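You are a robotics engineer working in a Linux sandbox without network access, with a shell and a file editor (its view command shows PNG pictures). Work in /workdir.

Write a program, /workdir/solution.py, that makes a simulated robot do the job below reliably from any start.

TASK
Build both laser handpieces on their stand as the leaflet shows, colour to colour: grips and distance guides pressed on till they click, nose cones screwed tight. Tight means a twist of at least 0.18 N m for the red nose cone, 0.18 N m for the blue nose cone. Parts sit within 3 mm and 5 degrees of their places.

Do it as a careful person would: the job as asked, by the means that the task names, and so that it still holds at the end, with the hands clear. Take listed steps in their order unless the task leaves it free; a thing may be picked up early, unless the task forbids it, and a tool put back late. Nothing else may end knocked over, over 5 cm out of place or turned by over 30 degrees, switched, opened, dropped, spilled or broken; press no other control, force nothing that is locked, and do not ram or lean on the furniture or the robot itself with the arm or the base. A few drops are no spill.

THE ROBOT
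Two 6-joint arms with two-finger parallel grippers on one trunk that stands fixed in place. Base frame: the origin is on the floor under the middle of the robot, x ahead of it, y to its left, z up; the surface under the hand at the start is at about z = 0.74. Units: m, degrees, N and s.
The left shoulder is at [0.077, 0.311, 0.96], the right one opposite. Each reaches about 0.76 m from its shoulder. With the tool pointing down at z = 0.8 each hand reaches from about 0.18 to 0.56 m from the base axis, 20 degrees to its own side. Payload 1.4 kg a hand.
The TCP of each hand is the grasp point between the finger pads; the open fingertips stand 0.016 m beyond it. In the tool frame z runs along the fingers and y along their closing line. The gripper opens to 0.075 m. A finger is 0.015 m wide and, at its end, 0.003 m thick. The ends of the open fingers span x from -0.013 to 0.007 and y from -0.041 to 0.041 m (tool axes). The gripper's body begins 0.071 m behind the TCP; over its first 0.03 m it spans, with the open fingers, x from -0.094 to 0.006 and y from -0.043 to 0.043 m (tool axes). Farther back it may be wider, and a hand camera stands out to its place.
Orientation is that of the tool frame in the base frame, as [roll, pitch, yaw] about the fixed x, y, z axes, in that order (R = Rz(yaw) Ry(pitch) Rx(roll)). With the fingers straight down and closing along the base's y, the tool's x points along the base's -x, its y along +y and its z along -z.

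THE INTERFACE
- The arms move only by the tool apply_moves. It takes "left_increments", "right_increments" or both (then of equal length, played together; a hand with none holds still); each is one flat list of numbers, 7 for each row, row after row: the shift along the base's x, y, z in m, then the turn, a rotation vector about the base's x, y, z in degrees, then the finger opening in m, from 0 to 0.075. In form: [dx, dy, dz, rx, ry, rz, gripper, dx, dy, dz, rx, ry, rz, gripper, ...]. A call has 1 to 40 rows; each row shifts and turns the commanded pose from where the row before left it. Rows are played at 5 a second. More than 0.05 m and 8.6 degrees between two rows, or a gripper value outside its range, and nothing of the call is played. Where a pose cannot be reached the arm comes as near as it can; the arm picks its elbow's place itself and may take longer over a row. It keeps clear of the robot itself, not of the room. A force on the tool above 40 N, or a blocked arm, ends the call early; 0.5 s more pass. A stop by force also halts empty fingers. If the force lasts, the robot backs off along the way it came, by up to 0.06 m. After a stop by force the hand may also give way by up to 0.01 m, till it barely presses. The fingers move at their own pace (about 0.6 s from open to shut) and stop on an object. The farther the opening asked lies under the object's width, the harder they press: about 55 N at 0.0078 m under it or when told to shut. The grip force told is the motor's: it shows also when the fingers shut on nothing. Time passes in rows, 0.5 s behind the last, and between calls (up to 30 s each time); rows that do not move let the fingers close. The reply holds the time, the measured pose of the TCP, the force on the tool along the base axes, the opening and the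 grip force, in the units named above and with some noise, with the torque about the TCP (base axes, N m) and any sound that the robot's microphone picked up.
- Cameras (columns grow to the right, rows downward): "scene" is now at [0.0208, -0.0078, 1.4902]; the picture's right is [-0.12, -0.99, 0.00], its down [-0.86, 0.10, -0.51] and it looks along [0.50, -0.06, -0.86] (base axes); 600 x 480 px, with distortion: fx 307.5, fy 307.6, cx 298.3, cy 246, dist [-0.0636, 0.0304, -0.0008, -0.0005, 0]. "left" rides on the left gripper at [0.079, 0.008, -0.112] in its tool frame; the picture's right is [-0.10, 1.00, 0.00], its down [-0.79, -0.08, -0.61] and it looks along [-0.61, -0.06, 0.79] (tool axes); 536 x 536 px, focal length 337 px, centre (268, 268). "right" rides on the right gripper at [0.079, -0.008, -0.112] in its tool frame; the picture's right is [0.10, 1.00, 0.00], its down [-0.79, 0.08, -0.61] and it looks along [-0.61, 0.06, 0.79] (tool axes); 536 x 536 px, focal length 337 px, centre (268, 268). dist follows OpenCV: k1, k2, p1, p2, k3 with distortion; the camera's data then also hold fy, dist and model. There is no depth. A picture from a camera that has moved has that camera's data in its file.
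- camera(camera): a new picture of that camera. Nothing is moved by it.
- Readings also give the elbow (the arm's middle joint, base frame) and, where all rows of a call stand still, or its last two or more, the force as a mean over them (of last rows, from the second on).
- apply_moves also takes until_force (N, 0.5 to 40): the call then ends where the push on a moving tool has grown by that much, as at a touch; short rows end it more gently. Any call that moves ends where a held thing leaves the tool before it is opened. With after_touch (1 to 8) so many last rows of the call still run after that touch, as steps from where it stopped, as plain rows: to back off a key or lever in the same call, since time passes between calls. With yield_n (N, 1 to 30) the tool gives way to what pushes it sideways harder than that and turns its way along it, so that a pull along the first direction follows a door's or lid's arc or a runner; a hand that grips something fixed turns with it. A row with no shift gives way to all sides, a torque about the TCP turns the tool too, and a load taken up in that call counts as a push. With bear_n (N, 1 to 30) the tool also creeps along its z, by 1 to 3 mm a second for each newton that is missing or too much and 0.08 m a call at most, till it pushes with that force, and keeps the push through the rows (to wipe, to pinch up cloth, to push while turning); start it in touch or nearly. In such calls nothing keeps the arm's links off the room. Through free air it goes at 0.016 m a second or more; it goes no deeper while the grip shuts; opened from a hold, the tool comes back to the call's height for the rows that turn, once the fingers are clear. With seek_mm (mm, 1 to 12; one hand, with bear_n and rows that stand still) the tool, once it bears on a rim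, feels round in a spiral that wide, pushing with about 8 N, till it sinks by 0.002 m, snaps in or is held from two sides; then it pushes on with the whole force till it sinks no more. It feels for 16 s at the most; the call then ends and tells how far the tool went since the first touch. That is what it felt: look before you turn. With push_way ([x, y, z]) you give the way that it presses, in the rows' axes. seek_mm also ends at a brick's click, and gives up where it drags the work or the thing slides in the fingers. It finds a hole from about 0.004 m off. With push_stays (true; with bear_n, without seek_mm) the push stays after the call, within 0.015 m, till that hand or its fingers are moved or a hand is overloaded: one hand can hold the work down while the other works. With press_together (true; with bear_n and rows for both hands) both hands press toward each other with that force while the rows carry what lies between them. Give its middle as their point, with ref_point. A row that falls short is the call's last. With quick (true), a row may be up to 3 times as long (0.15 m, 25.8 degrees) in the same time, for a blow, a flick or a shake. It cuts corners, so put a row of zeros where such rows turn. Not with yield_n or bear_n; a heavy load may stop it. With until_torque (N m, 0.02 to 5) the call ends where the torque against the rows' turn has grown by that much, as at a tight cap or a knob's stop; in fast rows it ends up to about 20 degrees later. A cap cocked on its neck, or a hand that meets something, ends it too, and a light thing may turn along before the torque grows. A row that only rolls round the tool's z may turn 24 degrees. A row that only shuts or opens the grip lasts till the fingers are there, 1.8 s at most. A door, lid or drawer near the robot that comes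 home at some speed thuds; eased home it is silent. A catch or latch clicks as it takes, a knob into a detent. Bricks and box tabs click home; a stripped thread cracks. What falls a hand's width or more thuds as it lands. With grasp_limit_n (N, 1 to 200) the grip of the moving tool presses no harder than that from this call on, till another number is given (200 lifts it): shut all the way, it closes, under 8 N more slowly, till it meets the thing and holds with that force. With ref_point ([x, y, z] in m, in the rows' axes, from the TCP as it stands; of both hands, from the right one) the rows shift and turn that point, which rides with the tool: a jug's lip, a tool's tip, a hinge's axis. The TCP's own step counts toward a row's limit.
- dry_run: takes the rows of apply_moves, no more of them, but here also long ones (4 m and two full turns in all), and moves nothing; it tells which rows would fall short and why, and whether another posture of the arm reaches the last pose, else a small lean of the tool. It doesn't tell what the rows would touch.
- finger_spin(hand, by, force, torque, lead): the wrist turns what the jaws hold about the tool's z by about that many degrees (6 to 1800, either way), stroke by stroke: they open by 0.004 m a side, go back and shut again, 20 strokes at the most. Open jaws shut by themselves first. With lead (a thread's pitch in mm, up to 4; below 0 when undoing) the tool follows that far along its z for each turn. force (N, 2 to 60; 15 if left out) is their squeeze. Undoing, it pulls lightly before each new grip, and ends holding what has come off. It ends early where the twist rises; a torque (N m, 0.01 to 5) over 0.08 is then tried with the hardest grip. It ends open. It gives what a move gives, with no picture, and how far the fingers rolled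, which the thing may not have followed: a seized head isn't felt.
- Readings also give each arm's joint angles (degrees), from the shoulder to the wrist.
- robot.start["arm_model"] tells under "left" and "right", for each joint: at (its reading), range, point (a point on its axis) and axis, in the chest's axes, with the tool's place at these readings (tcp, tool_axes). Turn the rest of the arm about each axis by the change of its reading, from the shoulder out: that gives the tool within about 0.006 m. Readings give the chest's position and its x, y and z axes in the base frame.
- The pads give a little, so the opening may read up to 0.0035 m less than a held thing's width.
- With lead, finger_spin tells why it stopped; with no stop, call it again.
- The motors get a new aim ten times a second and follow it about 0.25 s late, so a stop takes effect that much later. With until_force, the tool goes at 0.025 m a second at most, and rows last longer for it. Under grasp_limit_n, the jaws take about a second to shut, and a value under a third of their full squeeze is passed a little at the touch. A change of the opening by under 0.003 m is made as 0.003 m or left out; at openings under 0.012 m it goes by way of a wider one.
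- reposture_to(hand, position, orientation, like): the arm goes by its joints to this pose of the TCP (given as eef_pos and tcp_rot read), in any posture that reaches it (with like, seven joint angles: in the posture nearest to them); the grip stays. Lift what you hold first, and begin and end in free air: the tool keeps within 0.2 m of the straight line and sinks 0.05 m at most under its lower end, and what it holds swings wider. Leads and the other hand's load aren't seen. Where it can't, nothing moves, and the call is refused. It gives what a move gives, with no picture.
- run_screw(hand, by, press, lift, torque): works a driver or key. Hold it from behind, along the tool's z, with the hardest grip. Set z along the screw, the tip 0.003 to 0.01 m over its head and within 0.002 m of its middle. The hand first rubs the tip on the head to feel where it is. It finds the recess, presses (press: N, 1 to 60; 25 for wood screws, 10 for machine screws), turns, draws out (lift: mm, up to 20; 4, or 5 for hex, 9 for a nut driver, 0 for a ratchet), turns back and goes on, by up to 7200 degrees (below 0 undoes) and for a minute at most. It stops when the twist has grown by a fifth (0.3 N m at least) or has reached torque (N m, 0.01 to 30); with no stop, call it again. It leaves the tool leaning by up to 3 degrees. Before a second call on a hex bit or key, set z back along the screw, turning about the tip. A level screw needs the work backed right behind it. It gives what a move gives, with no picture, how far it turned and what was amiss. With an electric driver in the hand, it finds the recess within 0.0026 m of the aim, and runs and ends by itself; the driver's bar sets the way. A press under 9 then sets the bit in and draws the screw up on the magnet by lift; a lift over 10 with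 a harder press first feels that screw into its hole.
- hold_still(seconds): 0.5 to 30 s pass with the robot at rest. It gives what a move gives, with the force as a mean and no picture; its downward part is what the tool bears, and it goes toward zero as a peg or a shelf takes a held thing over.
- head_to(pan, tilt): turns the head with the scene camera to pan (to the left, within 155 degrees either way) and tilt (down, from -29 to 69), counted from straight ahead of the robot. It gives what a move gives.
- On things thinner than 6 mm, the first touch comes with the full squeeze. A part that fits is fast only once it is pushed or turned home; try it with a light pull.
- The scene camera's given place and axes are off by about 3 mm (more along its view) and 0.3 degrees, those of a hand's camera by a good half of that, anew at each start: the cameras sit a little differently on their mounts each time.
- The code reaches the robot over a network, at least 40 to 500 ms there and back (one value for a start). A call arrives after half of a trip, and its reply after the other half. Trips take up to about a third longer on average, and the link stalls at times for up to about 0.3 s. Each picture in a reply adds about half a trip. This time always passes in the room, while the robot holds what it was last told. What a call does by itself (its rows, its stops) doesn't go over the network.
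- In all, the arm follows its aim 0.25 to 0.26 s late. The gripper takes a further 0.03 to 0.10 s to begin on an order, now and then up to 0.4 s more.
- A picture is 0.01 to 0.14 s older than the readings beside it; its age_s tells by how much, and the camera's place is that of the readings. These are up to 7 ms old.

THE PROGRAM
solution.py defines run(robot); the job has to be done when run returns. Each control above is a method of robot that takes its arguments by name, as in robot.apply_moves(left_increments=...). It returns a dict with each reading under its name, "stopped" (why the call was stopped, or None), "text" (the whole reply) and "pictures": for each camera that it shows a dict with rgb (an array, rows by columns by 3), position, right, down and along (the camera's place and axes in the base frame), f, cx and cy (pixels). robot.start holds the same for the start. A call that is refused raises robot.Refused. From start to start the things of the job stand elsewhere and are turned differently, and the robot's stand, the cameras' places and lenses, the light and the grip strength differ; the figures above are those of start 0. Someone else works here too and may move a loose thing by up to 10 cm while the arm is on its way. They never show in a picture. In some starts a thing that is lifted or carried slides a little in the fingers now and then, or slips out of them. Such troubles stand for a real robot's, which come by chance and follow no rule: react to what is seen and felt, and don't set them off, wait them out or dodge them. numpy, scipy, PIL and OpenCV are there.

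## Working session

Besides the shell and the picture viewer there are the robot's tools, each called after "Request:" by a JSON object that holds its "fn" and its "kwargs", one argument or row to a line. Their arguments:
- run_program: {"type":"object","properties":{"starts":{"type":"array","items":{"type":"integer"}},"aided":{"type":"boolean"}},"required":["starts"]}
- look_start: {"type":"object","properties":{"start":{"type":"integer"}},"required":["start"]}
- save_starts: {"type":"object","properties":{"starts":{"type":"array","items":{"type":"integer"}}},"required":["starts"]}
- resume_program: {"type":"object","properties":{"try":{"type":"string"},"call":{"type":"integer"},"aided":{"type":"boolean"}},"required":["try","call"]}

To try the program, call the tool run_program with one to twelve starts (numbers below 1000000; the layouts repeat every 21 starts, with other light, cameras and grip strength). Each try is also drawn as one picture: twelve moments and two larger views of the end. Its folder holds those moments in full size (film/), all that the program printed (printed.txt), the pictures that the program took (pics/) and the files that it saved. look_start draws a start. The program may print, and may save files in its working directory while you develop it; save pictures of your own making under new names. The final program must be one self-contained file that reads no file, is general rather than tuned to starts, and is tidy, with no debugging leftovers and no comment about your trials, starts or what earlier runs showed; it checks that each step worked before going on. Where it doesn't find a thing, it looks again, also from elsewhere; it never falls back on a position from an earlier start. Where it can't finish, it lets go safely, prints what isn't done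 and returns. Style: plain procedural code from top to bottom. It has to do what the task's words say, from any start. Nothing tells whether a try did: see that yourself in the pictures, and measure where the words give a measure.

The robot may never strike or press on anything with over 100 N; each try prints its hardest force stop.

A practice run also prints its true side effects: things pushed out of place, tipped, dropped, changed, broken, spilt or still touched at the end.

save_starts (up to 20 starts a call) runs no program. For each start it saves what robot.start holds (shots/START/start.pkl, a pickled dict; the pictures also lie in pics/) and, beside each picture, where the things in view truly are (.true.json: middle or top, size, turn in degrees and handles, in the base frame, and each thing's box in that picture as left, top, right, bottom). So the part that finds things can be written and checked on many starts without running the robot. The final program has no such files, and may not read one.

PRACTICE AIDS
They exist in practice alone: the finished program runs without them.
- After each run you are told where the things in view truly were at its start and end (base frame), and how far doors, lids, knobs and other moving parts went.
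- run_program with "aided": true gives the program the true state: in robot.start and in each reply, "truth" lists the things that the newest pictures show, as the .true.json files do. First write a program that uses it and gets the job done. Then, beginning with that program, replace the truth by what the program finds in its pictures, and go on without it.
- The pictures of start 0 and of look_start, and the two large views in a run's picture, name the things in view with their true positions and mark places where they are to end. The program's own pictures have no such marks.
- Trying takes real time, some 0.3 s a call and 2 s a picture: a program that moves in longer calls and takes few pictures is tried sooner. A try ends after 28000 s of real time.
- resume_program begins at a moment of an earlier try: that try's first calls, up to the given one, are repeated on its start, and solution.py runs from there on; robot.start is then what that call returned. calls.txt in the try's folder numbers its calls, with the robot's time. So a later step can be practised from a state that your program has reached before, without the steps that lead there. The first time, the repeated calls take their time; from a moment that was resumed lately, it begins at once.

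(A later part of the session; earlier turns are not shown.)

```bash
cd /workdir && cat src/c_see.py
```

```text
# ---------------------------------------------------------------- the parts (sizes in mm)

def band(radius, heights, angles=(-50, 0, 50)):
    return [(radius, height, angle) for height in heights for angle in angles]


AROUND = tuple(range(0, 360, 30))
ARCS = {"near": np.linspace(-66, 66, 17), "far": np.linspace(105, 255, 17),
        "round": np.arange(0, 360, 7.5), "under": np.arange(0, 360, 10)}
KINDS = {
    "ring": Record(radius=30, girth=20, height=26, hub=13, solid=[(20, 0, 7), (9.4, 7, 26)],
                   tinted=band(25.5, [0], AROUND[:5] + AROUND[8:]),
                   plain=band(35, [0], AROUND) + band(15, [7], AROUND[::2]),
                   edges=[("round", 29.9, 0, "tint"), ("far", 19.5, 6.8), ("near", 20, 6.8), ("wall", 9.4, 9, 9.4, 23),
                          ("far", 8, 25.7), ("near", 8, 26.1)]),
    "grip": Record(radius=17.4, girth=17.5, height=97, hub=48, solid=[(17.4, 0, 85), (14.3, 85, 97)],
                   tinted=band(17.4, [68, 75, 82]),
                   plain=band(17.4, [10, 35, 57], [0]) + band(23, [70, 80], [-90, 90]),
                   edges=[("wall", 17.35, 66, 17.35, 84, "tint"), ("wall", 17.3, 2, 17.3, 63), ("wall", 14.3, 87, 14.3, 96),
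                          ("near", 17.4, 64.7, "tint"), ("near", 14.3, 85.4, "tint"), ("near", 17.4, 20), ("near", 17.4, 0),
                          ("under", 17, 0)]),
    "cone": Record(radius=19.5, girth=19.5, height=52, hub=15, solid=[(19.4, 0, 28), (17, 28, 36), (11.9, 36, 52)],
                   tinted=band(18.8, [22], [-60, -30, 0, 30, 60]),
                   plain=band(19.5, [11]) + band(17, [33]) + band(25, [22], [-90, 90]),
                   edges=[("near", 18.8, 18.6, "tint"), ("near", 18.8, 25.5, "tint"), ("wall", 19.3, 2, 19.3, 17),
                          ("wall", 18.25, 27, 15.5, 39), ("wall", 11.9, 42, 11.9, 50), ("far", 11.6, 51.3),
                          ("near", 15.2, 39.8), ("near", 19.4, 0), ("under", 19.2, 0), ("under", 14.8, 0)]),
    "focus": Record(radius=10.75, girth=11, height=25, hub=12.5, solid=[(10.75, 0, 25)],
                    tinted=band(10.75, [15, 21]),
                    plain=band(10.75, [4], [-30, 30]) + band(16, [14, 22], [-90, 90]),
                    edges=[("wall", 10.75, 1, 10.75, 24), ("near", 10.75, 11.5), ("near", 10.75, 0),
                           ("far", 10.3, 25), ("round", 7.6, 24.6), ("under", 10.6, 0)]),
    "tip": Record(radius=8.75, girth=9, height=15, hub=7.5, solid=[(8.75, 0, 15)],
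                  tinted=band(8.75, [3.5, 10.5]),
                  plain=band(14, [3, 11], [-90, 90]) + band(14, [0], [-30, 30]),
                  edges=[("wall", 8.72, 1, 8.72, 13), ("near", 8.75, 0), ("round", 6.3, 15.2), ("under", 8.6, 0)]),
    "guide": Record(radius=16, girth=16, height=54, hub=12, solid=[(16, 0, 25)],
                    tinted=band(16, [4, 11, 18], [-60, 0, 60]),
                    plain=band(21, [5, 17], [-90, 90]) + band(22, [0], [-30, 30]),
                    edges=[("wall", 16, 1, 16, 21, "tint"), ("near", 16, 0, "tint"), ("far", 15, 25.4),
                           ("round", 6.7, 25.5), ("under", 15.8, 0, "tint"), ("under", 12.2, 0)])}


# ---------------------------------------------------------------- seeing

def prepare(view):
    """Adds the linear colours, the colour maps and the mask of the own hand to a view."""
    rgb = view.rgb.astype(np.float32)
    view.soft = cv2.GaussianBlur((rgb / 255) ** 2, (0, 0), 0.7)
    r, g, b = cv2.split(cv2.GaussianBlur(rgb, (0, 0), 0.7))
    yellow = np.clip((np.minimum(g, 0.9 * r) - b) / (g + 25), 0, 1)
    wood = np.minimum(cv2.medianBlur(np.uint8(255 * yellow), 91) / np.float32(255), 0.4)
    view.tint = {"red": np.clip(((r - np.maximum(g, b)) / (r + 25) - 0.33) / 0.22, 0, 1),
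                 "blue": np.clip(((b - np.maximum(r, 0.8 * g)) / (b + 25) - 0.2) / 0.2, 0, 1),
                 "gold": np.clip((yellow - np.maximum(wood + 0.12, 0.2)) / (0.2 - 0.25 * wood), 0, 1)}
    view.hidden = hand_mask(view)
    return view


def sample(image, pixels):
    flat = pixels.reshape(-1, 2).astype(np.float32)
    padded = np.pad(flat, ((0, -len(flat) % 1024), (0, 0))).reshape(-1, 1024, 2)
    values = cv2.remap(image, padded, None, cv2.INTER_LINEAR, borderMode=cv2.BORDER_REPLICATE)
    return values.reshape((-1,) + image.shape[2:])[:len(flat)].reshape(pixels.shape[:-1] + image.shape[2:])


def in_sight(view, pixels, border=3):
    height, width = view.hidden.shape
    x, y = np.round(pixels[..., 0]).astype(int), np.round(pixels[..., 1]).astype(int)
    inside = (x >= border) & (x < width - border) & (y >= border) & (y < height - border)
    return inside & ~view.hidden[np.clip(y, 0, height - 1), np.clip(x, 0, width - 1)]


def likeness(views, kind, colour, feet, axes=UP):
    """How well the colours in the views agree with a part at each of the feet (1 at best)."""
    r, h, angle = np.array(kind.tinted + kind.plain, float).T
    own = MM * np.c_[r * np.cos(np.radians(angle)), r * np.sin(np.radians(angle)), h]
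    total, weights, axes = np.zeros(len(feet)), np.full(len(feet), 0.3), axes + 0 * feet
    for view in views:
        across = unit(np.cross(axes, view.eye - feet))
        pixels = project(view, feet[:, None] + own @ np.stack([np.cross(across, axes), across, axes], 1))
        seen = in_sight(view, pixels)
        weight = (seen.mean(1) > 0.8) * np.minimum(1, 0.3 / np.linalg.norm(view.eye - feet, axis=1)) ** 2
        tinted, plain = np.split(sample(view.tint[colour], pixels) * seen, [len(kind.tinted)], axis=1)
        total += weight * (tinted.mean(1) - 1.2 * np.sqrt(np.mean(plain ** 2, 1)))
        weights += weight
    return total / weights


def box(*sides):
    """Offsets on a grid, given for x, y and z as (reach, step) in mm."""
    return MM * np.array(list(itertools.product(*(np.arange(-reach, reach + 0.01, step) for reach, step in sides))))


def underside(kind, axis):
    """How far below its foot a part with this axis reaches."""
    return MM * max(r * np.linalg.norm(axis[:2]) - h * axis[2] for r, *ends in kind.solid for h in ends)


def search(views, kind, colour, floor, axis=UP, count=4):
    """The likeliest (likeness, foot) of a part with this axis that rests on something at about the height `floor`."""
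    spot, guesses = MM * np.mean([h for _, h, _ in kind.tinted]) * axis, []
    for view in views:
        _, _, sizes, middles = cv2.connectedComponentsWithStats(np.uint8((view.tint[colour] > 0.5) & ~view.hidden))
        rays = camera_rays(view, middles[1:][sizes[1:, cv2.CC_STAT_AREA] > 25]) @ view.axes.T
        rays = rays[rays[:, 2] < -0.15]
        guesses += list(view.eye + rays * ((floor + underside(kind, axis) + spot[2] - view.eye[2]) / rays[:, 2:]) - spot)
    feet = (np.reshape(guesses, (-1, 1, 3)) + box((16, 8), (16, 8), (0, 1))).reshape(-1, 3)
    feet = np.unique(np.round(feet[(np.abs(feet[:, :2] - [0.48, 0]) < [0.3, 0.65]).all(1)] / 0.004), axis=0) * 0.004
    scores, found = likeness(views, kind, colour, feet, axis) if len(feet) else [], []
    while len(found) < count and len(feet):
        near = feet[scores.argmax()] + box((8, 2), (8, 2), (9, 3))
        fine = likeness(views, kind, colour, near, axis)
        found.append((fine.max(), near[fine >= fine.max() - 0.04].mean(0)))
        apart = np.linalg.norm((feet - found[-1][1])[:, :2], axis=1) > 0.02
        feet, scores = feet[apart], scores[apart]
    return sorted(found, key=lambda item: -item[0])


def outline(edges, foot, axis, eye):
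    """Points on the visible edges of a turned part, a second point outside each, and the edge that each belongs to."""
    rise = (eye - foot) @ axis
    far = np.linalg.norm(eye - foot - rise * axis)
    front = (eye - foot - rise * axis) / far
    across = np.cross(axis, front)
    rows = []
    for number, (form, *size) in enumerate(edges):
        if form in (("far", "round") if rise < size[1] * MM else ("under",)):
            continue
        if form == "wall":
            r0, h0, r1, h1 = np.array(size[:4]) * MM
            share = np.tile(np.linspace(0, 1, int((size[3] - size[1]) / 1.2) + 2), 2)
            r, h, slope = r0 + share * (r1 - r0), h0 + share * (h1 - h0), (r1 - r0) / (h1 - h0)
            angle = np.arccos(np.clip((r + slope * (rise - h)) / far, -1, 1)) * np.repeat([1, -1], len(share) // 2)
            along, outward = np.c_[slope + 0 * r, 1 + 0 * r, 0 * r], np.c_[1 + 0 * r, 0 * r]
        else:
            angle = np.radians(ARCS[form])
            r, h = size[0] * MM + 0 * angle, size[1] * MM + 0 * angle
            along = np.c_[0 * r, 0 * r, 1 + 0 * r]
        rows.append(np.c_[r, h, angle, along, number + 0 * r])
    r, h, angle, d_r, d_h, d_angle, number = np.concatenate(rows).T[..., None]
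    out = np.cos(angle) * front + np.sin(angle) * across
    return foot + r * out + h * axis, d_r * out + d_h * axis + d_angle * np.cross(axis, out), number[:, 0].astype(int)


def covered(eye, points, parts):
    """Which of the points are hidden from the eye by one of the parts."""
    hidden = np.zeros(len(points), bool)
    for part in parts:
        start, rays = eye - part.foot, points - eye
        rise, climb = start @ part.axis, rays @ part.axis + 1e-9
        start, rays = start - rise * part.axis, rays - np.outer(climb, part.axis)
        for radius, *ends in MM * np.array(part.kind.solid):
            enter, leave = np.sort(np.clip([(end - rise) / climb for end in ends], 0, 1), axis=0)
            share = np.clip(-rays @ start / np.sum(rays ** 2, 1), enter, leave)
            hidden |= (leave > enter) & (np.linalg.norm(start + share[:, None] * rays, axis=1) < radius + MM)
    return hidden


def edge_offsets(view, edges, colour, foot, axis, reach, others=()):
    """Looks across each predicted edge point for the edge in the picture.

    Returns the points, the picture normals, how far off the edge lies (pixels) and how clear it is (0 to 1)."""
    points, tangents, number = outline(edges, foot, axis, view.eye)
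    pixels = project(view, points)
    normals = unit(project(view, points + 1e-4 * tangents) - pixels + 1e-12) @ np.array([[0, 1], [-1, 0]])
    steps = np.arange(-reach - 1.5, reach + 1.6, 0.5)
    line = pixels[:, None] + steps[:, None] * normals[:, None]
    colours, tint = sample(view.soft, line), sample(view.tint[colour], line)
    contrast = np.linalg.norm(colours[:, 2:] - colours[:, :-2], axis=2)[:, 1:-1]
    light = np.linalg.norm(colours[:, 4:] + colours[:, :-4], axis=2) + 0.05
    tinted = np.array([edge[-1] == "tint" for edge in edges])[number]
    gate = np.where(tinted[:, None], np.abs(tint[:, 4:] - tint[:, :-4]), 1.0)
    peak = (contrast[:, 1:-1] >= contrast[:, 2:]) & (contrast[:, 1:-1] > contrast[:, :-2])
    clear = np.clip(contrast / light / 0.09, 0, 1) ** 2 * np.clip(gate / 0.4, 0, 1)
    score = peak * (clear * (contrast / light) ** 0.3 * np.exp(-0.5 * (steps[2:-2] / reach) ** 2))[:, 1:-1]
    best, each = score.argmax(1) + 1, np.arange(len(points))
    low, top, high = (contrast[each, best + k] for k in (-1, 0, 1))
    offset = steps[2:-2][best] + 0.25 * (high - low) / np.maximum(2 * top - low - high, 1e-9)
    seen = in_sight(view, line[:, [0, -1]]).all(1) & ((points - view.eye) @ view.axes[:, 2] > 0.03)
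    seen &= ~covered(view.eye, points, others)
    found = score.max(1) > 0
    return points[seen], normals[seen], np.where(found, offset, 0)[seen], (found * clear[each, best])[seen], number[seen]


def leeway(across, up, lean=0.0, spin=0.0):
    """The ways (shift and turn) in which a part may be off a first guess: mm and degrees."""
    return np.diag(np.r_[MM * across, MM * across, MM * up, np.radians([lean, lean, spin])])


def fit_part(views, edges, colour, foot, axis=UP, ways=leeway(5, 5), reach=5.0, others=()):
    """Fits a turned part's foot point and axis to the edges in the views. Each of the `ways` is one standard deviation."""
    x, first_foot, first_axis = np.zeros(len(ways)), foot, axis
    for window in [reach, reach, max(reach * 0.6, 2), max(reach * 0.6, 2), 2.0, 2.0, 1.5, 1.5]:
        normal, pull, support, count = np.eye(len(ways)), -x, 0.0, 0
        for view in views:
            if np.abs(project(view, foot + np.outer([0, 0.03, 0.08], axis)) - view.centre).max(1).min() > 300:
                continue
            points, normals, offsets, clear, _ = edge_offsets(view, edges, colour, foot, axis, window, others)
            if len(points) < 8:
                continue
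            shift = np.stack([np.sum((project(view, points + 1e-5 * d) - project(view, points)) * normals, 1) / 1e-5
                              for d in np.eye(3)], 1)
            jacobian = np.c_[shift, np.cross(points - foot, shift)] @ ways.T
            weight = clear / (1 + (offsets / (0.4 * window)) ** 2)
            normal += (jacobian.T * weight) @ jacobian
            pull += (jacobian.T * weight) @ offsets
            support, count = support + np.sum(clear * (np.abs(offsets) < 1)), count + len(points)
        x = x + np.linalg.solve(normal, pull)
        foot, axis = first_foot + x @ ways[:, :3], turn(x @ ways[:, 3:]) @ first_axis
    return Record(foot=foot, axis=axis, share=support / max(count, 1), support=support,
                  doubt=ways.T @ np.linalg.inv(normal) @ ways)
```

```bash
cd /workdir && cat src/d_plan.py src/e_find.py
```

```text
# ---------------------------------------------------------------- keeping clear

def lattice(corners, step):
    """Points on the lines between all pairs of the corners, about `step` mm apart."""
    points = np.concatenate([np.linspace(a, b, 40) for a, b in itertools.combinations(np.array(corners, float), 2)])
    return MM * points[np.unique(np.round(points / step), axis=0, return_index=True)[1]]


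FINGER_POINTS = np.concatenate([MM * np.array(FINGER[0])] + [lattice(piece, step) for piece, step in zip(FINGER, (9, 16, 24))])
HAND_POINTS = np.concatenate([
    lattice(BODY, 24),
    lattice([(x, y, z) for x, z in ((55, -107), (67, -96), (81, -100), (91, -115), (80, -127)) for y in (-22, 22)], 14),
    lattice([(-14, 0, -110), (60, 0, -110)], 12),
    lattice([(-44 + 34 * np.cos(a), 34 * np.sin(a), z) for a in np.arange(0, 6, 1.047) for z in (-92, -230)], 30)])
PAD = np.array([2.0, 0.0, 11.0]) * MM                      # the point between the fingertips that a part's axis passes


def clearance(job, arm, position, axes, opening, skip=(), load=None):
    """How far the hand and its load keep from the parts, the table and the arm's own foot."""
    finger = FINGER_POINTS + [0, opening / 2, 0]
    own = np.concatenate([finger, finger * [1, -1, 1], HAND_POINTS])
    points, margin = position + own @ axes.T, np.zeros(len(own))
    eye = position + axes @ arm.eye - arm.points[0]
    least = min(points[own[:, 2] < -0.02, 2].min() - job.table - 0.004,
                np.linalg.norm(eye[:2]) - np.interp(eye[2], [-0.04, 0.01], [0.165, 0.09]))
    if load is not None:
        points = np.r_[points, [position + axes @ load.own + h * UP for h in (0.0, 0.02, 0.04)]]
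        margin = np.r_[margin, [load.kind.radius * MM] * 3]
    for part in job.parts:
        if part.foot is not None and part is not arm.held:
            first = 2 * len(finger) if any(part is other for other in skip) else 0
            last = -3 if first and load is not None else None
            away = points[first:last] - part.foot
            along = away @ part.axis
            side = np.linalg.norm(away - np.outer(along, part.axis), axis=1) - margin[first:last] - part.kind.girth * MM
            least = min(least, np.max([side, along - part.kind.height * MM, -along], axis=0).min())
    return least


def grasps(job, arm, point, opening, pitch, skip):
    """Rates the headings from which the hand can hold a point with this pitch. Returns (cost, yaw), the best first."""
    straight, rated = heading(point - arm.points[0]), []
    for swing in (0, 12, -12, 25, -25, 40, -40, 55, -55):
        axes = tool_axes(straight + swing, pitch)
        position = point - axes @ PAD
        room = min(motors_for(arm, position + lift, axes, arm.home)[1] for lift in (0.012 * level(straight), 0.045 * UP))
        if room > 3:
            gap = clearance(job, arm, position, axes, opening, skip)
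            rated.append((abs(swing) / 25 + max(0, 12 - room) / 3 + (max(0, 0.022 - gap) / 0.006) ** 2, straight + swing))
    return sorted(rated) or [(np.inf, straight)]


def route(job, arm, position, axes):
    """The joint angles along a clear way to a pose: up, across and down. None where there is no such way."""
    start, start_axes = tool_pose(arm)
    base, options = arm.points[0] * [1, 1, 0], []
    for top, back in itertools.product((0.0, 0.03, 0.06, 0.1, 0.15), (0.0, 0.06, 0.12)):
        height = max(start[2], position[2]) + top
        ends = [np.r_[p[:2], height] - back * unit((p - base) * [1, 1, 0]) for p in (start, position)]
        for corners in ([start, *ends, position], [start, ends[0], position, position], [start, start, ends[1], position]):
            options.append((np.linalg.norm(np.diff(corners, axis=0), axis=1).sum(), corners))
    best = (-np.inf, None)
    for _, corners in sorted(options, key=lambda option: option[0]):
        stops = list(zip(corners, (start_axes, start_axes, axes, axes)))
        gap, way = np.inf, [arm.q]
        for p, r in (pose for a, b in zip(stops, stops[1:]) for pose in between(*a, *b, 0.02)):
            q, r, room = reach_for(arm, p, r, way[-1])
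            near = min(np.linalg.norm(p - start), np.linalg.norm(p - position))
            gap = min(gap, clearance(job, arm, p, r, arm.width, load=arm.held) + max(0, 0.02 - 0.5 * near)) if room > 0 else -np.inf
            if gap <= best[0]:
                break
            way.append(q)
        else:
            best = (gap, way[1:])
        if best[0] > 0.022:
            break
    note('route', best[0])
    return best[1] if best[0] > 0.008 else None


def travel(job, arm, position, axes):
    """Takes the hand to a pose by a clear way. Tells whether it got there."""
    way = route(job, arm, position, axes)
    return way is not None and follow(job, arm, way)


# ---------------------------------------------------------------- finding the parts

SURVEY = [(0.40, 0.40, 0.98, 5, 5), (0.42, 0.22, 0.96, -10, 10), (0.40, 0.04, 0.97, -35, 15),
          (0.44, 0.04, 0.94, -10, 45), (0.42, 0.12, 0.92, -55, 40), (0.42, 0.28, 0.92, 0, 45),
          (0.42, 0.40, 0.93, -40, 30)]


def rest_pose(arm):
    return np.array([0.33, SIDE[arm.hand] * 0.42, 0.98]), tool_axes(0, 30)


def park(job, arm):
    position, axes = rest_pose(arm)
    return np.linalg.norm(tool_pose(arm)[0] - position) < 0.03 or travel(job, arm, position, axes)


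def survey(job, arm):
    views, side = [], SIDE[arm.hand]
    for x, y, z, yaw, pitch in SURVEY:
        move(job, arm, np.array([x, side * y, z]), tool_axes(side * yaw, pitch), 0.03)
        views.append(look(job, arm))
    move(job, arm, *rest_pose(arm), 0.03)
    return views


def overview(job, arm, spot, swing=0):
    """Looks down on a spot of the table from well above the parts. Gives a list of that view, empty if it can't."""
    spot = np.r_[spot[:2], job.table]
    for far, pitch in itertools.product((0.17, 0.23, 0.29), (20, 30, 40)):
        axes = tool_axes(heading(spot - arm.points[0]) + swing, pitch)
        position = spot - far * axes[:, 2]
        if motors_for(arm, position, axes, arm.home)[1] > 4 and clearance(job, arm, position, axes, OPEN) > 0.025:
            return [look(job, arm)] if park(job, job.arms[OTHER[arm.hand]]) and travel(job, arm, position, axes) else []
    return []


def middle(part):
    return part.foot + part.kind.hub * MM * part.axis


def placed(job, but=None):
    return [part for part in job.parts if part.foot is not None and part is not but]


def part_of(job, name, colour):
    return next(part for part in job.parts if part.name == name and part.colour == colour)


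def stack_at(job, base):
    return [part for part in placed(job) if np.linalg.norm((part.foot - base.foot)[:2]) < 0.01]


def postures(job, part, fallen):
    """The floor heights and axes with which a part may rest: upright, or after a fall also otherwise and on the stand."""
    if part.name == "ring" or not fallen:
        return [(job.table + (0.019 if part.name == "ring" else 0.003), UP)]
    dip = np.radians(16 if part.name == "cone" else 0)
    lying = [np.cos(dip) * level(yaw) - np.sin(dip) * UP for yaw in range(0, 360, 20)]
    return list(itertools.product(job.table + np.array([0.003, 0.019]), [UP] + lying + [-UP] * (part.name == "focus")))


def candidates(job, views, part, fallen):
    """Fits of a part to the views at places that no other part takes, the best first."""
    others, likely, fits = placed(job, part), [], []
    for floor, axis in postures(job, part, fallen):
        for score, foot in search(views, part.kind, part.colour, floor, axis):
            centre = foot + part.kind.hub * MM * axis
            free = all(np.linalg.norm((centre - middle(other))[:2]) > (0.032 if other.mounted else 0.016) for other in others)
            likely += [(score, foot, axis)] * bool(free and score > 0.2)
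    for score, foot, axis in sorted(likely, key=lambda item: -item[0] - 0.3 * abs(item[2][2]))[:16]:
        ways = leeway(5, 5) if abs(axis[2]) > 0.9 else leeway(5, 4, 3, 10)
        fit = best_fit(views, part, [(foot, axis)], ways, others)
        if fit.share < 0.6 and score > 0.4:
            fit = best_fit(views, part, [(foot + shift, axis) for shift in box((3, 6), (3, 6), (3, 6))], ways, others)
        fit.score = likeness(views, part.kind, part.colour, fit.foot[None], fit.axis)[0]
        fit.middle = fit.foot + part.kind.hub * MM * fit.axis
        fits += [fit] * bool(fit.score > (0.1 if fit.axis[2] > 0.9 else 0.3))
    return sorted(fits, key=lambda fit: -fit.share ** 2 * (1 + fit.score) * fit.support ** 0.5)


def find(job, views, part):
    """Sets a part's place from several views. Tells whether they show it."""
    fits = [fit for fit in candidates(job, views, part) if fit.support > 60]
    if fits:
        part.foot, part.axis, part.last = fits[0].foot, fits[0].axis, fits[0].foot
        job.taken.append(part.foot)
        note('find', part.name, part.colour, part.foot * 1000, part.axis, fits[0].share, fits[0].support)
    return bool(fits)


def look_for(job, part):
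    """Looks for a part where it was last, then all over the table, and at each likely spot from three sides."""
    grid = [np.array([x, y, job.table]) for x in (0.3, 0.43, 0.56) for y in (-0.45, -0.27, -0.09, 0.09, 0.27, 0.45)]
    for spot in [part.last] + sorted(grid, key=lambda spot: np.linalg.norm(spot - part.last)):
        views = overview(job, job.arms[HANDS[int(spot[1] < 0)]], spot)
        likely = [fit.foot for fit in candidates(job, views, part)[:2]] + [spot] * (spot is part.last)
        for foot in likely:
            arm = job.arms[HANDS[int(foot[1] < 0)]]
            if find(job, [view for swing in (45, 0, -45) for view in overview(job, arm, foot, swing)], part):
                return True
    return False


def check_loose(job, view):
    """Forgets the places of the loose parts that the view should show, but doesn't. Tells whether all are there."""
    gone = []
    for part in placed(job):
        points = part.foot + MM * np.outer([h for _, h, _ in part.kind.tinted], part.axis)
        if part.mounted or np.linalg.norm(part.foot - view.eye) > 0.45 or covered(view.eye, points, placed(job, part)).any():
            continue
        if in_sight(view, project(view, points[:, None] + box((25, 25), (25, 25), (0, 1)))).all():
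            score = likeness([view], part.kind, part.colour, part.foot + box((6, 2), (6, 2), (0, 1)), part.axis).max()
            note('   there', part.name, part.colour, score)
            gone += [part] * bool(score < 0.2)
    for part in gone:
        part.foot = None
    return not gone


def best_fit(views, part, starts, ways, others=()):
    """Fits a part to the views from each (foot, axis) of the starts, and gives the fit that most edges agree with."""
    return max((fit_part(views, part.kind.edges, part.colour, foot, axis, ways, others=others) for foot, axis in starts),
               key=lambda fit: fit.support)


def see_loose(job, view, part):
    """Finds a loose part in one view near where it was. Tells whether it is there."""
    feet = part.foot + box((14, 2), (14, 2), (0, 1))
    scores = likeness([view], part.kind, part.colour, feet)
    starts = [(part.foot, UP), (feet[scores >= scores.max() - 0.03].mean(0), UP)]
    fit = best_fit([view], part, starts, leeway(3, 0.5), placed(job, part))
    note('loose', (fit.foot - part.foot) * 1000, fit.share, scores.max())
    part.foot = fit.foot if fit.share > 0.4 else None
    return fit.share > 0.4


def see_stack(job, view, base):
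    """Measures where the stack of a mounted part stands for the arm that took the view."""
    starts = [(foot, UP) for foot in base.foot + box((3, 3), (3, 3), (0, 1))]
    fit = best_fit([view], base, starts, leeway(3, 0.7), placed(job, base))
    shift = fit.foot - base.foot
    note('stack', base.name, shift * 1000, fit.share, fit.support)
    if fit.share > 0.5 and fit.support > 35 and np.linalg.norm(shift) < 0.009:
        for part in stack_at(job, base):
            part.foot = part.foot + shift * part.mounted


def see_held(arm, view):
    """Measures how the held part lies in the fingers. Tells whether it is seen there."""
    part, axes = arm.held, view.tool_axes
    pad, lever, axis, across = view.tool + axes @ PAD, axes @ (part.own - PAD), axes @ part.own_axis, axes[:, 1]
    frame = np.array([np.cross(across, axis), across, axis])
    turns = frame * np.radians([[0.3], [min(3, part.kind.height / 15)], [0.3]])
    ways = np.r_[np.c_[frame * [[MM], [0.3 * MM], [3 * MM]], np.zeros((3, 3))], np.c_[np.cross(turns, lever), turns]]
    fit = None
    for slides, angles in ((box((0, 1), (0, 1), (4, 2)), [0]), (box((6, 6), (0, 1), (24, 4)), [0, 10, -10, 22, -22])):
        tilts = [turn(np.radians(angle) * across) for angle in angles]
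        found = best_fit([view], part, [(pad + slide + tilt @ lever, tilt @ axis) for slide in slides @ frame for tilt in tilts], ways)
        fit = found if fit is None or found.share > fit.share + 0.12 else fit
        if fit.share > 0.65:
            break
    own, own_axis = axes.T @ (fit.foot - view.tool), axes.T @ fit.axis
    note('held', frame @ axes @ (own - part.own) * 1000, np.degrees(np.cross(part.own_axis, own_axis))[1], fit.share, len(slides))
    if fit.share > 0.42:
        part.own, part.own_axis = own, own_axis
    part.foot, part.axis = view.tool + axes @ part.own, axes @ part.own_axis
    return fit.share > 0.42


def see_gap(job, view, part, base):
    """How far above its seat a part stands on its base. Infinite where it isn't seen there."""
    see_stack(job, view, base)
    seat = base.foot + FITS[part.name].seat * MM * UP
    fit = best_fit([view], part, [(seat + h * MM * UP, UP) for h in range(0, 13, 3)], leeway(0.5, 3), placed(job, part))
    note('gap', (fit.foot - seat) * 1000, fit.share, tru(job, part))
    return fit.foot[2] - seat[2] if fit.share > 0.4 else np.inf
```

```bash
cd /workdir && cat src/f_work.py
```

```text
# ---------------------------------------------------------------- handling a part

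# The leaflet's steps: what the part goes on; above that one's foot, the heights of rim and seat; the gap over the seat
# at which the part is in; and how high above its own foot it is best held, and may be held (mm).
FITS = {"grip": Record(base="ring", rim=26, seat=7.5, gap=10, hold=55, holds=(25, 82), clicks=True),
        "focus": Record(base="grip", rim=97, seat=85.3, gap=4, hold=21.5, holds=(16, 29), clicks=False),
        "cone": Record(base="grip", rim=97, seat=85, gap=9, hold=17, holds=(3, 26), clicks=False),
        "tip": Record(base="cone", rim=52, seat=46, gap=3, hold=15.5, holds=(11.5, 20), clicks=False),
        "guide": Record(base="cone", rim=52, seat=40, gap=7, hold=18, holds=(5, 28), clicks=True)}


def wide(part, spare):
    """The opening that leaves `spare` metres on either side of a part."""
    return min(OPEN, 2 * (part.kind.girth * MM + spare))


def plan(job, part, base):
    """The arm, the pitch and the headings with which to take a part and to put it on its base. None if there is none."""
    fit, options = FITS[part.name], []
    height = fit.hold * MM * UP
    for arm, pitch in itertools.product(job.arms.values(), range(15, 58, 5)):
        if part.foot[1] * SIDE[arm.hand] > -0.15:
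            take = grasps(job, arm, part.foot + height, wide(part, 0.013), pitch, stack_at(job, part))[0]
            put = grasps(job, arm, base.foot + fit.seat * MM * UP + height, wide(part, 0.008), pitch, stack_at(job, base))[0]
            options.append((take[0] + put[0] + pitch / 15, arm, pitch, take[1], put[1]))
    best = min(options, key=lambda option: option[0])
    note('plan', best[0], best[1].hand, *best[2:])
    return best[1:] if best[0] < 18 else None


def has_part(arm):
    """Whether the fingers stand as wide as their part."""
    return -0.0035 < arm.width - 2 * arm.held.kind.radius * MM < 0.002


def holds(arm):
    """Whether the fingers have their part at a spot by which it can be mounted."""
    part, (low, high) = arm.held, FITS[arm.held.name].holds
    height = (PAD - part.own) @ part.own_axis
    return has_part(arm) and low < height / MM < high and np.linalg.norm(PAD - part.own - height * part.own_axis) < 0.009


def grab(job, arm, part):
    """Shuts the fingers on a part and lifts it a little."""
    position, axes = tool_pose(arm)
    part.own, part.own_axis, part.last = axes.T @ (part.foot - position), axes.T @ part.axis, part.foot
    set_grip(job, arm, 0.0)
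    part.own_axis, arm.held = unit(part.own_axis * [1, 0, 1]), part
    part.own[1] = 0.0
    return move(job, arm, position + 0.025 * UP, axes) and arm.width > 0.008


def pick(job, arm, part, yaw, pitch):
    axes, height = tool_axes(yaw, pitch), FITS[part.name].hold * MM
    arm.grip = wide(part, 0.013)
    above = max(0.035, part.kind.height * MM - height + 0.018)
    if not travel(job, arm, part.foot + (height + above) * UP - axes @ PAD, axes) or not see_loose(job, look(job, arm), part):
        return False
    if not move(job, arm, part.foot + (height + 0.01) * UP - axes @ PAD, axes) or not see_loose(job, look(job, arm), part):
        return False
    for _ in range(3):
        for lift in (0.006, 0.0025):
            nudge(job, arm, PAD, part.foot + (height + lift) * UP, axes)
        if settle(job, arm, PAD, part.foot + height * UP, axes, 1.2 * MM):
            break
        move(job, arm, part.foot + (height + 0.012) * UP - axes @ PAD, axes)
    note('grasp', off_goal(arm, PAD, part.foot + height * UP) * 1000)
    return grab(job, arm, part) and see_held(arm, look(job, arm)) and holds(arm)


def let_go(job, arm):
    """Opens the fingers and raises them clear of the part."""
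    part, arm.held = arm.held, None
    position, axes = tool_pose(arm)
    part.foot = part.last = position + axes @ part.own
    part.axis = axes @ part.own_axis
    set_grip(job, arm, wide(part, 0.009))
    back_off(job, arm, part)


def back_off(job, arm, part):
    position, axes = tool_pose(arm)
    rise = max(part.foot[2] + part.kind.height * MM * part.axis[2] + 0.022 - (position + axes @ PAD)[2], 0.03)
    move(job, arm, position + rise * (UP - 0.3 * level(heading(-axes[:, 0]))), axes)


def upright(arm, yaw, pitch):
    """Tool axes near the given ones at which the held part stands upright."""
    axes = tool_axes(yaw, pitch)
    return turn(np.cross(axes @ arm.held.own_axis, UP)) @ axes


def press(job, arm, force, q=None):
    """Presses straight down with a force, from where the motors stand or from the motor angles q."""
    q = arm.q if q is None else q
    send(job, arm, [q + lead_for(arm, q, -force * UP)], 0.012, rest=2)
    state(job, arm, arm.held.own, getattr(job, 'top', UP), 'press%d' % force)


def press_home(job, arm, base, top, axes):
    """Presses the part that has entered onto its seat, harder and harder if it has to click. Tells whether it is there."""
    part, fit, force = arm.held, FITS[arm.held.name], 5
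    job.top = top
    press(job, arm, force, motors_for(arm, top + off_goal(arm, part.own, top)[2] * UP - axes @ part.own, axes)[0])
    for harder in (8, 11, 14, 17, 20, 23, 26, 29, 20, 30, 20, 32):
        if fit.clicks and not job.clicks and has_part(arm):
            force = harder
            press(job, arm, force)
    for lighter in [*range(force - 9, 1, -9), 1]:
        press(job, arm, lighter)
    if fit.clicks:
        return job.clicks > 0
    part.foot = top + off_goal(arm, part.own, top)
    felt, seen = part.foot[2] - base.foot[2] - fit.seat * MM, see_gap(job, look(job, arm), part, base)
    return (seen if seen < np.inf else felt + MM) < fit.gap * MM


def lower(job, arm, top, axes):
    """Lowers the held part in small steps onto the point `top`, till it enters or stays on the rim."""
    own, stalled = arm.held.own, 0
    off = off_goal(arm, own, top)
    for _ in range(16):
        aligned = np.linalg.norm(off[:2]) < 0.7 * MM + 0.15 * max(off[2], 0)
        height = off[2] - 3.5 * MM if aligned else max(off[2] - 2 * MM, min(off[2], 2 * MM))
        nudge(job, arm, own, top + height * UP, axes, 0.4)
        before, off = off, off_goal(arm, own, top)
        state(job, arm, own, top, 'down')
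        stalled = stalled + 1 if off[2] < 1.5 * MM and before[2] - off[2] < 0.7 * MM else 0
        if off[2] < -1.5 * MM or stalled == 2 or not holds(arm):
            return


def feel_in(job, arm, top, depth, yaw):
    """Leans on the held part, then also rubs it about, till it has sunk by `depth`."""
    for down, rub in ((1.8, 0), (1.8, 0), (0, 1.0), (0, 1.5), (1.8, 2.0), (0, 2.0)):
        if off_goal(arm, arm.held.own, top)[2] < -depth or not holds(arm):
            return
        command = arm.command + lead_for(arm, arm.q, -down * UP)
        ways = [(0, 1), (1, 0), (0, -1), (-1, 0), (0, 1), (0, -1)] * (rub > 0)
        pushes = [rub * (4 * out * level(yaw) + 1.3 * left * level(yaw + 90)) for out, left in ways]
        send(job, arm, [command + lead_for(arm, arm.q, push) for push in pushes] + [command], 0.005, rest=1)
        state(job, arm, arm.held.own, top, 'feel%.1f' % rub)


def insert(job, arm, base, yaw, pitch):
    """Brings the held part over its base and works it in. Tells whether it is in, and has clicked if it should."""
    part, fit = arm.held, FITS[arm.held.name]
    axes = upright(arm, yaw, pitch)
    if not travel(job, arm, base.foot + (fit.rim + 28) * MM * UP - axes @ part.own, axes):
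        return False
    job.clicks = 0
    for radial in (0.0, 0.0, -1.2, 1.2, -2.4, 2.4):
        for _ in range(2):
            top = base.foot + fit.rim * MM * UP
            nudge(job, arm, part.own, top + np.clip(off_goal(arm, part.own, top)[2] - 0.006, 0.008, 0.022) * UP, axes, 0.5)
        view = look(job, arm)
        if not (see_held(arm, view) and holds(arm)):
            return False
        see_stack(job, view, base)
        axes, top = upright(arm, yaw, pitch), base.foot + fit.rim * MM * UP + radial * MM * level(yaw)
        depth = (fit.rim - fit.seat - fit.gap + 1) * MM
        lower(job, arm, top, axes)
        feel_in(job, arm, top, depth, yaw)
        if not holds(arm):
            return False
        if off_goal(arm, part.own, top)[2] < -depth + 1.5 * MM:
            if press_home(job, arm, base, top, axes):
                return True
        press(job, arm, 0)
        move(job, arm, top + 0.02 * UP - axes @ part.own, axes, 0.005)
    return False


# ---------------------------------------------------------------- screwing

def strokes(job, point, skip):
    """The arm, the pitch and the headings, in clockwise order, of the longest stroke that can be made round a point."""
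    options = []
    for arm, pitch in itertools.product(job.arms.values(), range(15, 56, 5)):
        run, near = [], np.linalg.norm(tool_pose(arm)[0] - point) < 0.15
        for yaw in heading(point - arm.points[0]) + np.arange(66, -67, -6):
            axes = tool_axes(yaw, pitch)
            position = point - axes @ PAD
            free = motors_for(arm, position, axes, arm.home)[1] > 5 and clearance(job, arm, position, axes, 0.056, skip) > 0.014
            run = run + [yaw] if free else []
            options.append((len(run) - pitch / 6 + 3 * near, arm, pitch, run))
    return max(options, key=lambda option: option[0])[1:]


def swing(job, arm, point, poses, **options):
    """Turns the hand round the point between its fingertips."""
    way = [arm.q]
    for axes in poses:
        way.append(motors_for(arm, point - axes @ PAD, axes, way[-1])[0])
    return follow(job, arm, way[1:], **options)


def screw(job, cone, base):
    """Turns the cone down its thread, stroke by stroke, till a new stroke meets the full twist at once."""
    arm, pitch, yaws = strokes(job, base.foot + 0.096 * UP, stack_at(job, base))
    poses, turned, stops = [tool_axes(yaw, pitch) for yaw in yaws], 0.0, 0
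    note('strokes', arm.hand, pitch, yaws[0], yaws[-1], tru(job, cone), tru(job, base))
    arm.grip, axes = 0.06, poses[len(poses) // 2]
    if not (park(job, job.arms[OTHER[arm.hand]]) and travel(job, arm, base.foot + 0.16 * UP - axes @ PAD, axes)):
        return False
    see_stack(job, look(job, arm), base)
    move(job, arm, base.foot + 0.102 * UP - axes @ PAD, axes)
    see_stack(job, look(job, arm), base)
    for _ in range(60):
        point = base.foot + (101 - min(turned / 180, 6)) * MM * UP
        swing(job, arm, point, [axes for _, axes in between(point, tool_pose(arm)[1], point, poses[0], 1)])
        settle(job, arm, PAD, point, poses[0], 2 * MM)
        set_grip(job, arm, 0.0)
        start, gripped = tool_pose(arm)[1], abs(arm.width - 2 * cone.kind.radius * MM) < 0.004
        swing(job, arm, point, poses[1:], force=3, until_torque=0.36)
        angle = -np.degrees(turn_of(tool_pose(arm)[1] @ start.T))[2]
        turned, stops = turned + angle, (stops + 1) * bool(job.reply["stopped"] and gripped)
        note('stroke', 0.36, angle, turned, job.reply[arm.hand + "_ft_torque"][2], arm.width * 1000, tru(job, cone), tru(job, base))
        set_grip(job, arm, 0.054)
        if stops >= 2 and angle < 8 or turned > 1800:
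            break
    back_off(job, arm, cone)
    return see_gap(job, look(job, arm), cone, base) < 3 * MM and stops >= 2


# ---------------------------------------------------------------- setting a part down

def put_down(job, arm):
    """Sets the held part on a free spot of the table: upright if the hand can turn it so, else on its side."""
    part, options = arm.held, []
    taken = np.array(job.taken + [middle(other) for other in placed(job, part)])
    spots = [np.array([x, SIDE[arm.hand] * y, job.table]) for x in (0.36, 0.32) for y in (0.1, 0.16, 0.22, 0.28, 0.36)]
    spots.sort(key=lambda spot: -min(np.linalg.norm((taken - spot)[:, :2], axis=1).min(), 0.11) + 0.01 * spot[1] ** 2)
    for spot, swing_, pitch in itertools.product(spots[:2], (0, 40, -40, 80, -80), range(-40, 66, 3)):
        axes = tool_axes(heading(spot - arm.points[0]) + swing_, pitch)
        axis = axes @ part.own_axis
        tilt = np.degrees(np.arccos(np.clip(axis[2], -1, 1)))
        foot = spot + MM * (part.kind.radius * np.sin(np.radians(tilt)) + part.kind.height * max(0, -axis[2])) * UP
        position = foot - axes @ part.own
        if motors_for(arm, position, axes, arm.home)[1] > 5 and clearance(job, arm, position, axes, wide(part, 0.009)) > 0:
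            options.append(((tilt if tilt < 14 else 20 + abs(tilt - 90)) + abs(swing_) / 40, position, axes))
    if options:
        _, position, axes = min(options, key=lambda option: option[0])
        note('put down', position * 1000, axes @ part.own_axis)
        if travel(job, arm, position + 0.03 * UP, axes) and move(job, arm, position + 0.004 * UP, axes, 0.005):
            press(job, arm, 4)
            press(job, arm, 2)
    let_go(job, arm)
    part.foot = None


def rid(job, arm):
    """Frees the hand after a step that failed."""
    part = arm.held
    if part is not None and arm.width > 0.008:
        put_down(job, arm)
    elif part is not None:
        note('lost it')
        position, axes = tool_pose(arm)
        arm.held, part.foot, part.last = None, None, position + axes @ PAD
        move(job, arm, position + 0.04 * UP, axes)
        set_grip(job, arm, OPEN)


# ---------------------------------------------------------------- the job

def mount(job, part, base):
    """Puts one part on its base, trying anew after a mishap. Tells whether it sits there, fastened."""
    note('=====', part.name, part.colour)
    job.tag = part.name
    for _ in range(8):
        for lost in [other for other in job.parts if other.foot is None]:
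            if not look_for(job, lost):
                return False
        how = plan(job, part, base)
        if how is None:
            return False
        arm, pitch, take_yaw, put_yaw = how
        if not all(check_loose(job, view) for view in overview(job, arm, part.foot)):
            continue
        if not (park(job, job.arms[OTHER[arm.hand]]) and pick(job, arm, part, take_yaw, pitch)
                and insert(job, arm, base, put_yaw, pitch)):
            rid(job, arm)
            continue
        let_go(job, arm)
        part.foot, part.axis, part.mounted = base.foot + FITS[part.name].seat * MM * UP, UP, True
        gap = see_gap(job, look(job, arm), part, base)
        if part.name == "cone" and gap < 0.01:
            return screw(job, part, base)
        if FITS[part.name].clicks or gap < 2.5 * MM:
            return True
        part.foot, part.mounted = part.foot + gap * UP if gap < np.inf else None, False
    return False


def make_job(robot):
    job = Record(robot=robot, arms={hand: make_arm(robot.start, hand) for hand in HANDS}, table=0.74, taken=[], clicks=0)
    job.parts = [Record(name=name, kind=kind, colour="gold" if name == "tip" else colour, foot=None, axis=UP,
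                        last=np.array([0.5, 0.0, job.table]), mounted=name == "ring")
                 for name, kind in KINDS.items() for colour in ("red", "blue")]
    return job
```

```bash
cd /workdir && cat dev/exp.py dev/full.py dev/build.py dev/lib.py; cat /tmp/ed.py /tmp/sum.py /tmp/lie.py
```

```text
import pickle,time,base64,zlib,copy
np.set_printoptions(precision=2,suppress=True,linewidth=220)
class Spy:
    def __init__(s,robot,n=0): s.r=robot;s.n=n;s.start=robot.start;s.Refused=robot.Refused;s.T={}
    def __getattr__(s,k):
        f=getattr(s.r,k)
        def g(**o):
            r=f(**o);s.n+=1
            for t in r.get('truth',[]): s.T[t['name']+(str(int(t['centre'][2]>0.8)) if t['name']=='tip lens' else '')]=t
            ex=[x for x in r['text'].split('\n') if not x.startswith(('left_','right_','time','chest','head','left joints','right joints','truth'))] if k!='camera' else []
            if ex: print('   #%d'%s.n,' | '.join(ex)[:300])
            return r
        return g
PICS=[]
_look=look
def look(job,arm):
    v=_look(job,arm);w=copy.copy(v);w.soft=w.tint=w.hidden=None;w.call=job.robot.n;w.tag=getattr(job,'tag','');w.held=copy.copy(arm.held);w.parts=[(p.name,p.colour,p.foot) for p in job.parts];w.T=copy.deepcopy(job.robot.T);PICS.append(w);return v
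def save(job,name):
    r=job.robot;job.robot=None;rep=job.reply;job.reply={k:v for k,v in rep.items() if k not in('pictures','truth')}
    pickle.dump((r.n,job),open(f'ck_{name}.pkl','wb'));job.robot=r;print('checkpoint',name,r.n)
def dump(job): pickle.dump(dict(pics=PICS,arms=job.arms),open('log.pkl','wb'))
def begin(robot):
    if CK:
        n,job=pickle.loads(zlib.decompress(base64.b64decode(CK)));job.robot=Spy(robot,n)
        for p in job.parts: p.kind=KINDS[p.name]
        return job
    job=make_job(Spy(robot))
    views=[v for h in HANDS for v in survey(job,job.arms[h])]
    calibrate(job.arms,views)
    for p in job.parts: find(job,views,p)
    job.table=np.median([p.foot[2] for p in placed(job) if not p.mounted])-0.004;note('table',job.table*1000)
    for w,v in zip(PICS,views): w.eye,w.axes,w.tool,w.tool_axes=v.eye,v.axes,v.tool,v.tool_axes
    save(job,'found')
    return job
def state(job,a,own=None,goal=None,tag=''):
    p,r=tool_pose(a);rep=job.reply;h=a.hand;F=tool_axes(heading(p-a.points[0]),0)@np.diag([-1,1,-1])
    e='' if own is None else F.T@(p+r@own-goal)*1000
    tilt='' if a.held is None else np.degrees(F.T@(r@a.held.own_axis))[:2].round(1)
    print(' ',tag,'e',e,'t',tilt,'F',(F.T@rep[h+'_contact_force']).round(1),'w %.1f'%(a.width*1000))
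def note(*a): print(*['%.2f'%x if isinstance(x,(float,np.floating)) else x for x in a])
def tru(job,p):
    n={'grip':'%s handpiece grip','cone':'%s nose cone','focus':'%s focus lens','guide':'%s distance guide'}
    t=job.robot.T.get('tip lens1' if p.name=='tip' else n[p.name]%p.colour)
    return t and (t['centre'][:2],t['yaw'],t['tilt'],t['foot_top_z'])
def run(robot):
    job=begin(robot)
    try:
        for name,fit in FITS.items():
            arm=job.arms['left' if name in('grip','cone') else 'right']
            for c in sorted(('red','blue'),key=lambda c:-np.linalg.norm(part_of(job,'ring',c).foot-arm.points[0])):
                part=next((p for p in job.parts if p.name==name and p.colour in(c,'gold') and not p.mounted),None)
                if not mount(job,part,part_of(job,fit.base,c)):
                    print('FAILED');job.robot.camera(camera='scene');return
                save(job,name+c)
        for a in job.arms.values(): park(job,a)
        print('DONE')
    finally: dump(job);print(' '*2500)
import sys,glob,base64,zlib
ck=base64.b64encode(zlib.compress(open(sys.argv[2],'rb').read())).decode() if len(sys.argv)>2 else ''
s=''.join(open(f).read() for f in sorted(glob.glob('/workdir/src/[a-y]_*.py')))+f'\nCK={ck!r}\n'+open('/workdir/dev/exp.py').read()+open(sys.argv[1]).read()
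open('/workdir/solution.py','w').write(s);compile(s,'s','exec')
import pickle,time,sys,glob,json
exec(''.join(open(f).read() for f in sorted(glob.glob('/workdir/src/[a-y]_*.py'))))
def note(*a): print(*a)
np.set_printoptions(precision=2,suppress=True,linewidth=220)
if 'hand_mask' not in globals():
  def hand_mask(view):
    m=np.zeros(view.rgb.shape[:2],np.uint8)
    pts=np.array([(25,385),(180,220),(192,230),(192,420),(275,420),(275,375),(368,372),(352,205),(536,360),(536,536),(90,536)])
    if view.hand=='right': pts[:,0]=536-pts[:,0]
    a=np.array([(0,420),(25,385),(180,222),(192,230),(192,420),(275,420),(275,375),(372,372),(352,205),(536,360),(536,536),(0,536)])
    if view.hand=='right': a[:,0]=536-a[:,0]
    cv2.fillPoly(m,[a],1); return m>0
def rect(view,foot,rmax=24,h0=-6,h1=60,k=10,axis=UP):
    w=unit(np.cross(axis,view.eye-foot))
    r,h=np.meshgrid(np.arange(-rmax,rmax,1/k),np.arange(h1,h0,-1/k))
    px=project(view,foot+MM*(r[...,None]*w+h[...,None]*axis)).astype(np.float32)
    im=cv2.remap(view.rgb,px,None,cv2.INTER_CUBIC)
    im=np.uint8(255*(im/255.)**0.7)[...,::-1].copy()
    for x in range(-20,21,5):
        for y in range(0,h1,5): cv2.circle(im,(int((x+rmax)*k),int((h1-y)*k)),2 if x%10==0 and y%10==0 else 1,(0,255,0),-1)
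    for y in range(0,h1,10): cv2.putText(im,str(y),(0,int((h1-y)*k)),0,0.4,(0,255,255))
    return im
def overlay(view,edges,colour,foot,axis=UP,size=130,k=3,mid=0.02):
    c=project(view,foot+mid*axis)
    M=np.array([[-k,0,k*(c[0]+size/2)],[0,-k,k*(c[1]+size/2)]])
    im=cv2.warpAffine(view.rgb[...,::-1],M,(size*k,size*k),flags=cv2.INTER_CUBIC)
    im=np.uint8(255*(im/255.)**0.8)
    pts,n,off,cl,num=edge_offsets(view,edges,colour,foot,axis,2.0)
    for p,nn,o,w in zip(project(view,pts),n,off,cl):
        q=M@np.r_[p,1];cv2.circle(im,tuple((q*16).round().astype(int)),16,(0,255,0) if w>0.4 and abs(o)<1 else (255,0,255),-1,cv2.LINE_AA,4)
    return im
def sheet(ims,name='/tmp/m.png',c=4):
    h=max(i.shape[0] for i in ims);w=max(i.shape[1] for i in ims)
    ims=[np.pad(i,((0,h-i.shape[0]),(0,w-i.shape[1]),(0,0))) for i in ims]
    c=min(c,len(ims))
    while len(ims)%c: ims.append(ims[0]*0)
    cv2.imwrite(name,np.vstack([np.hstack(ims[i:i+c]) for i in range(0,len(ims),c)]))
NAMES={'grip':'%s handpiece grip','cone':'%s nose cone','focus':'%s focus lens','guide':'%s distance guide'}
def true_feet(T):
    out={}
    for k,n in NAMES.items():
        for c in('red','blue'):
            if n%c in T: t=T[n%c];out[k,c]=np.r_[t['centre'][:2],t['foot_top_z'][0]]
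    for n in('tip lens','tip lens2'):
        if n in T: out[n,'gold']=np.r_[T[n]['centre'][:2],T[n]['foot_top_z'][0]]
    t=T['handpiece stand']
    for c,k in(('blue',1),('red',-1)): out['ring',c]=np.r_[t['centre'][:2],0.758]+k*0.058*level(t['yaw'])
    return out
def load(s):
    D=pickle.load(open(f'/workdir/dev/cal/c{s}.pkl','rb'))
    for v in D['views']: prepare(v)
    return D
def sub(p,*pairs):
    s=open(p).read()
    for a,b in pairs:
        assert s.count(a)==1,(p,a,s.count(a));s=s.replace(a,b)
    open(p,'w').write(s)
def redef(p,name,new):
    """replaces the top-level def `name`"""
    import re
    s=open(p).read();m=re.search(r'^def %s\(.*?(?=\n\n\n|\n*\Z)'%name,s,re.S|re.M);assert m,name
    open(p,'w').write(s[:m.start()]+new.strip('\n')+s[m.end():])
import sys,glob,re
for d in sorted(glob.glob(f'/workdir/runs/{sys.argv[1]}_start*')):
    L=open(d+'/printed.txt').read().split('\n');out=[];cur=''
    for l in L:
        l=re.sub(' +',' ',l).strip()
        if l.startswith('====='): cur=l[6:];n=0
        if l.startswith('plan'):
            n+=1
            if n>1: out.append(f'{cur}: replan{n}')
        if l.startswith(('lost','put down','FAILED','DONE','Trace','stand')) or (l.startswith('find') and cur): out.append(f'{cur}: {l[:90]}')
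        if l.startswith('#') and 'torque grew' not in l and 'stops so far' not in l and not l.endswith('heard: snap'): out.append(f'{cur}: {l[:110]}')
    print(d[-12:]);print('   '+'\n   '.join(out[:int(sys.argv[2]) if len(sys.argv)>2 else 14]))
exec(open('/workdir/dev/lib.py').read())
ims=[]
for s in (112,113,114,115):
    L=pickle.load(open(f'/workdir/runs/029_start{s}/log.pkl','rb'));_,T=pickle.load(open(f'/workdir/runs/029_start{s}/scene.pkl','rb'))
    V=[v for v in L['pics'] if v.tag=='near']
    for t in T:
        if t['tilt']>30 and t['centre'][2]>0.7:
            c=np.array(t['centre']);views=[prepare(v) for v in V if np.linalg.norm(np.cross(v.tool_axes[:,2],c*[1,1,0]+[0,0,.74]-v.tool))<0.015]
            name=next(k for k in KINDS if k in t['name']);colour='gold' if name=='tip' else t['name'].split()[0]
            part=Record(name=name,kind=KINDS[name],colour=colour,foot=None);job=Record(table=0.74,parts=[])
            if not views: print(s,t['name'],'no views');continue
            t0=time.time();F=[f for f in candidates(job,views,part,True) if np.linalg.norm(f.middle-c)<0.05]
            print(s,t['name'],t['tilt'],t['yaw'],len(views),'%.0fs'%(time.time()-t0),[(((f.foot+f.axis*part.kind.height*MM/2-c)*1000).round().tolist(),round(heading(f.axis)),round(np.degrees(np.arccos(f.axis[2]))),round(float(f.share),2),round(float(f.score),2),int(f.support)) for f in F[:1]+[f for f in F if f.axis@F[0].axis<0.7][:1]])
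            for v in views[1:2]:
                f=F[0] if F else Record(foot=c,axis=UP)
                ims.append(overlay(v,part.kind.edges,colour,f.foot,f.axis,size=100,k=3,mid=part.kind.height*MM/2))
sheet(ims,c=5)
```

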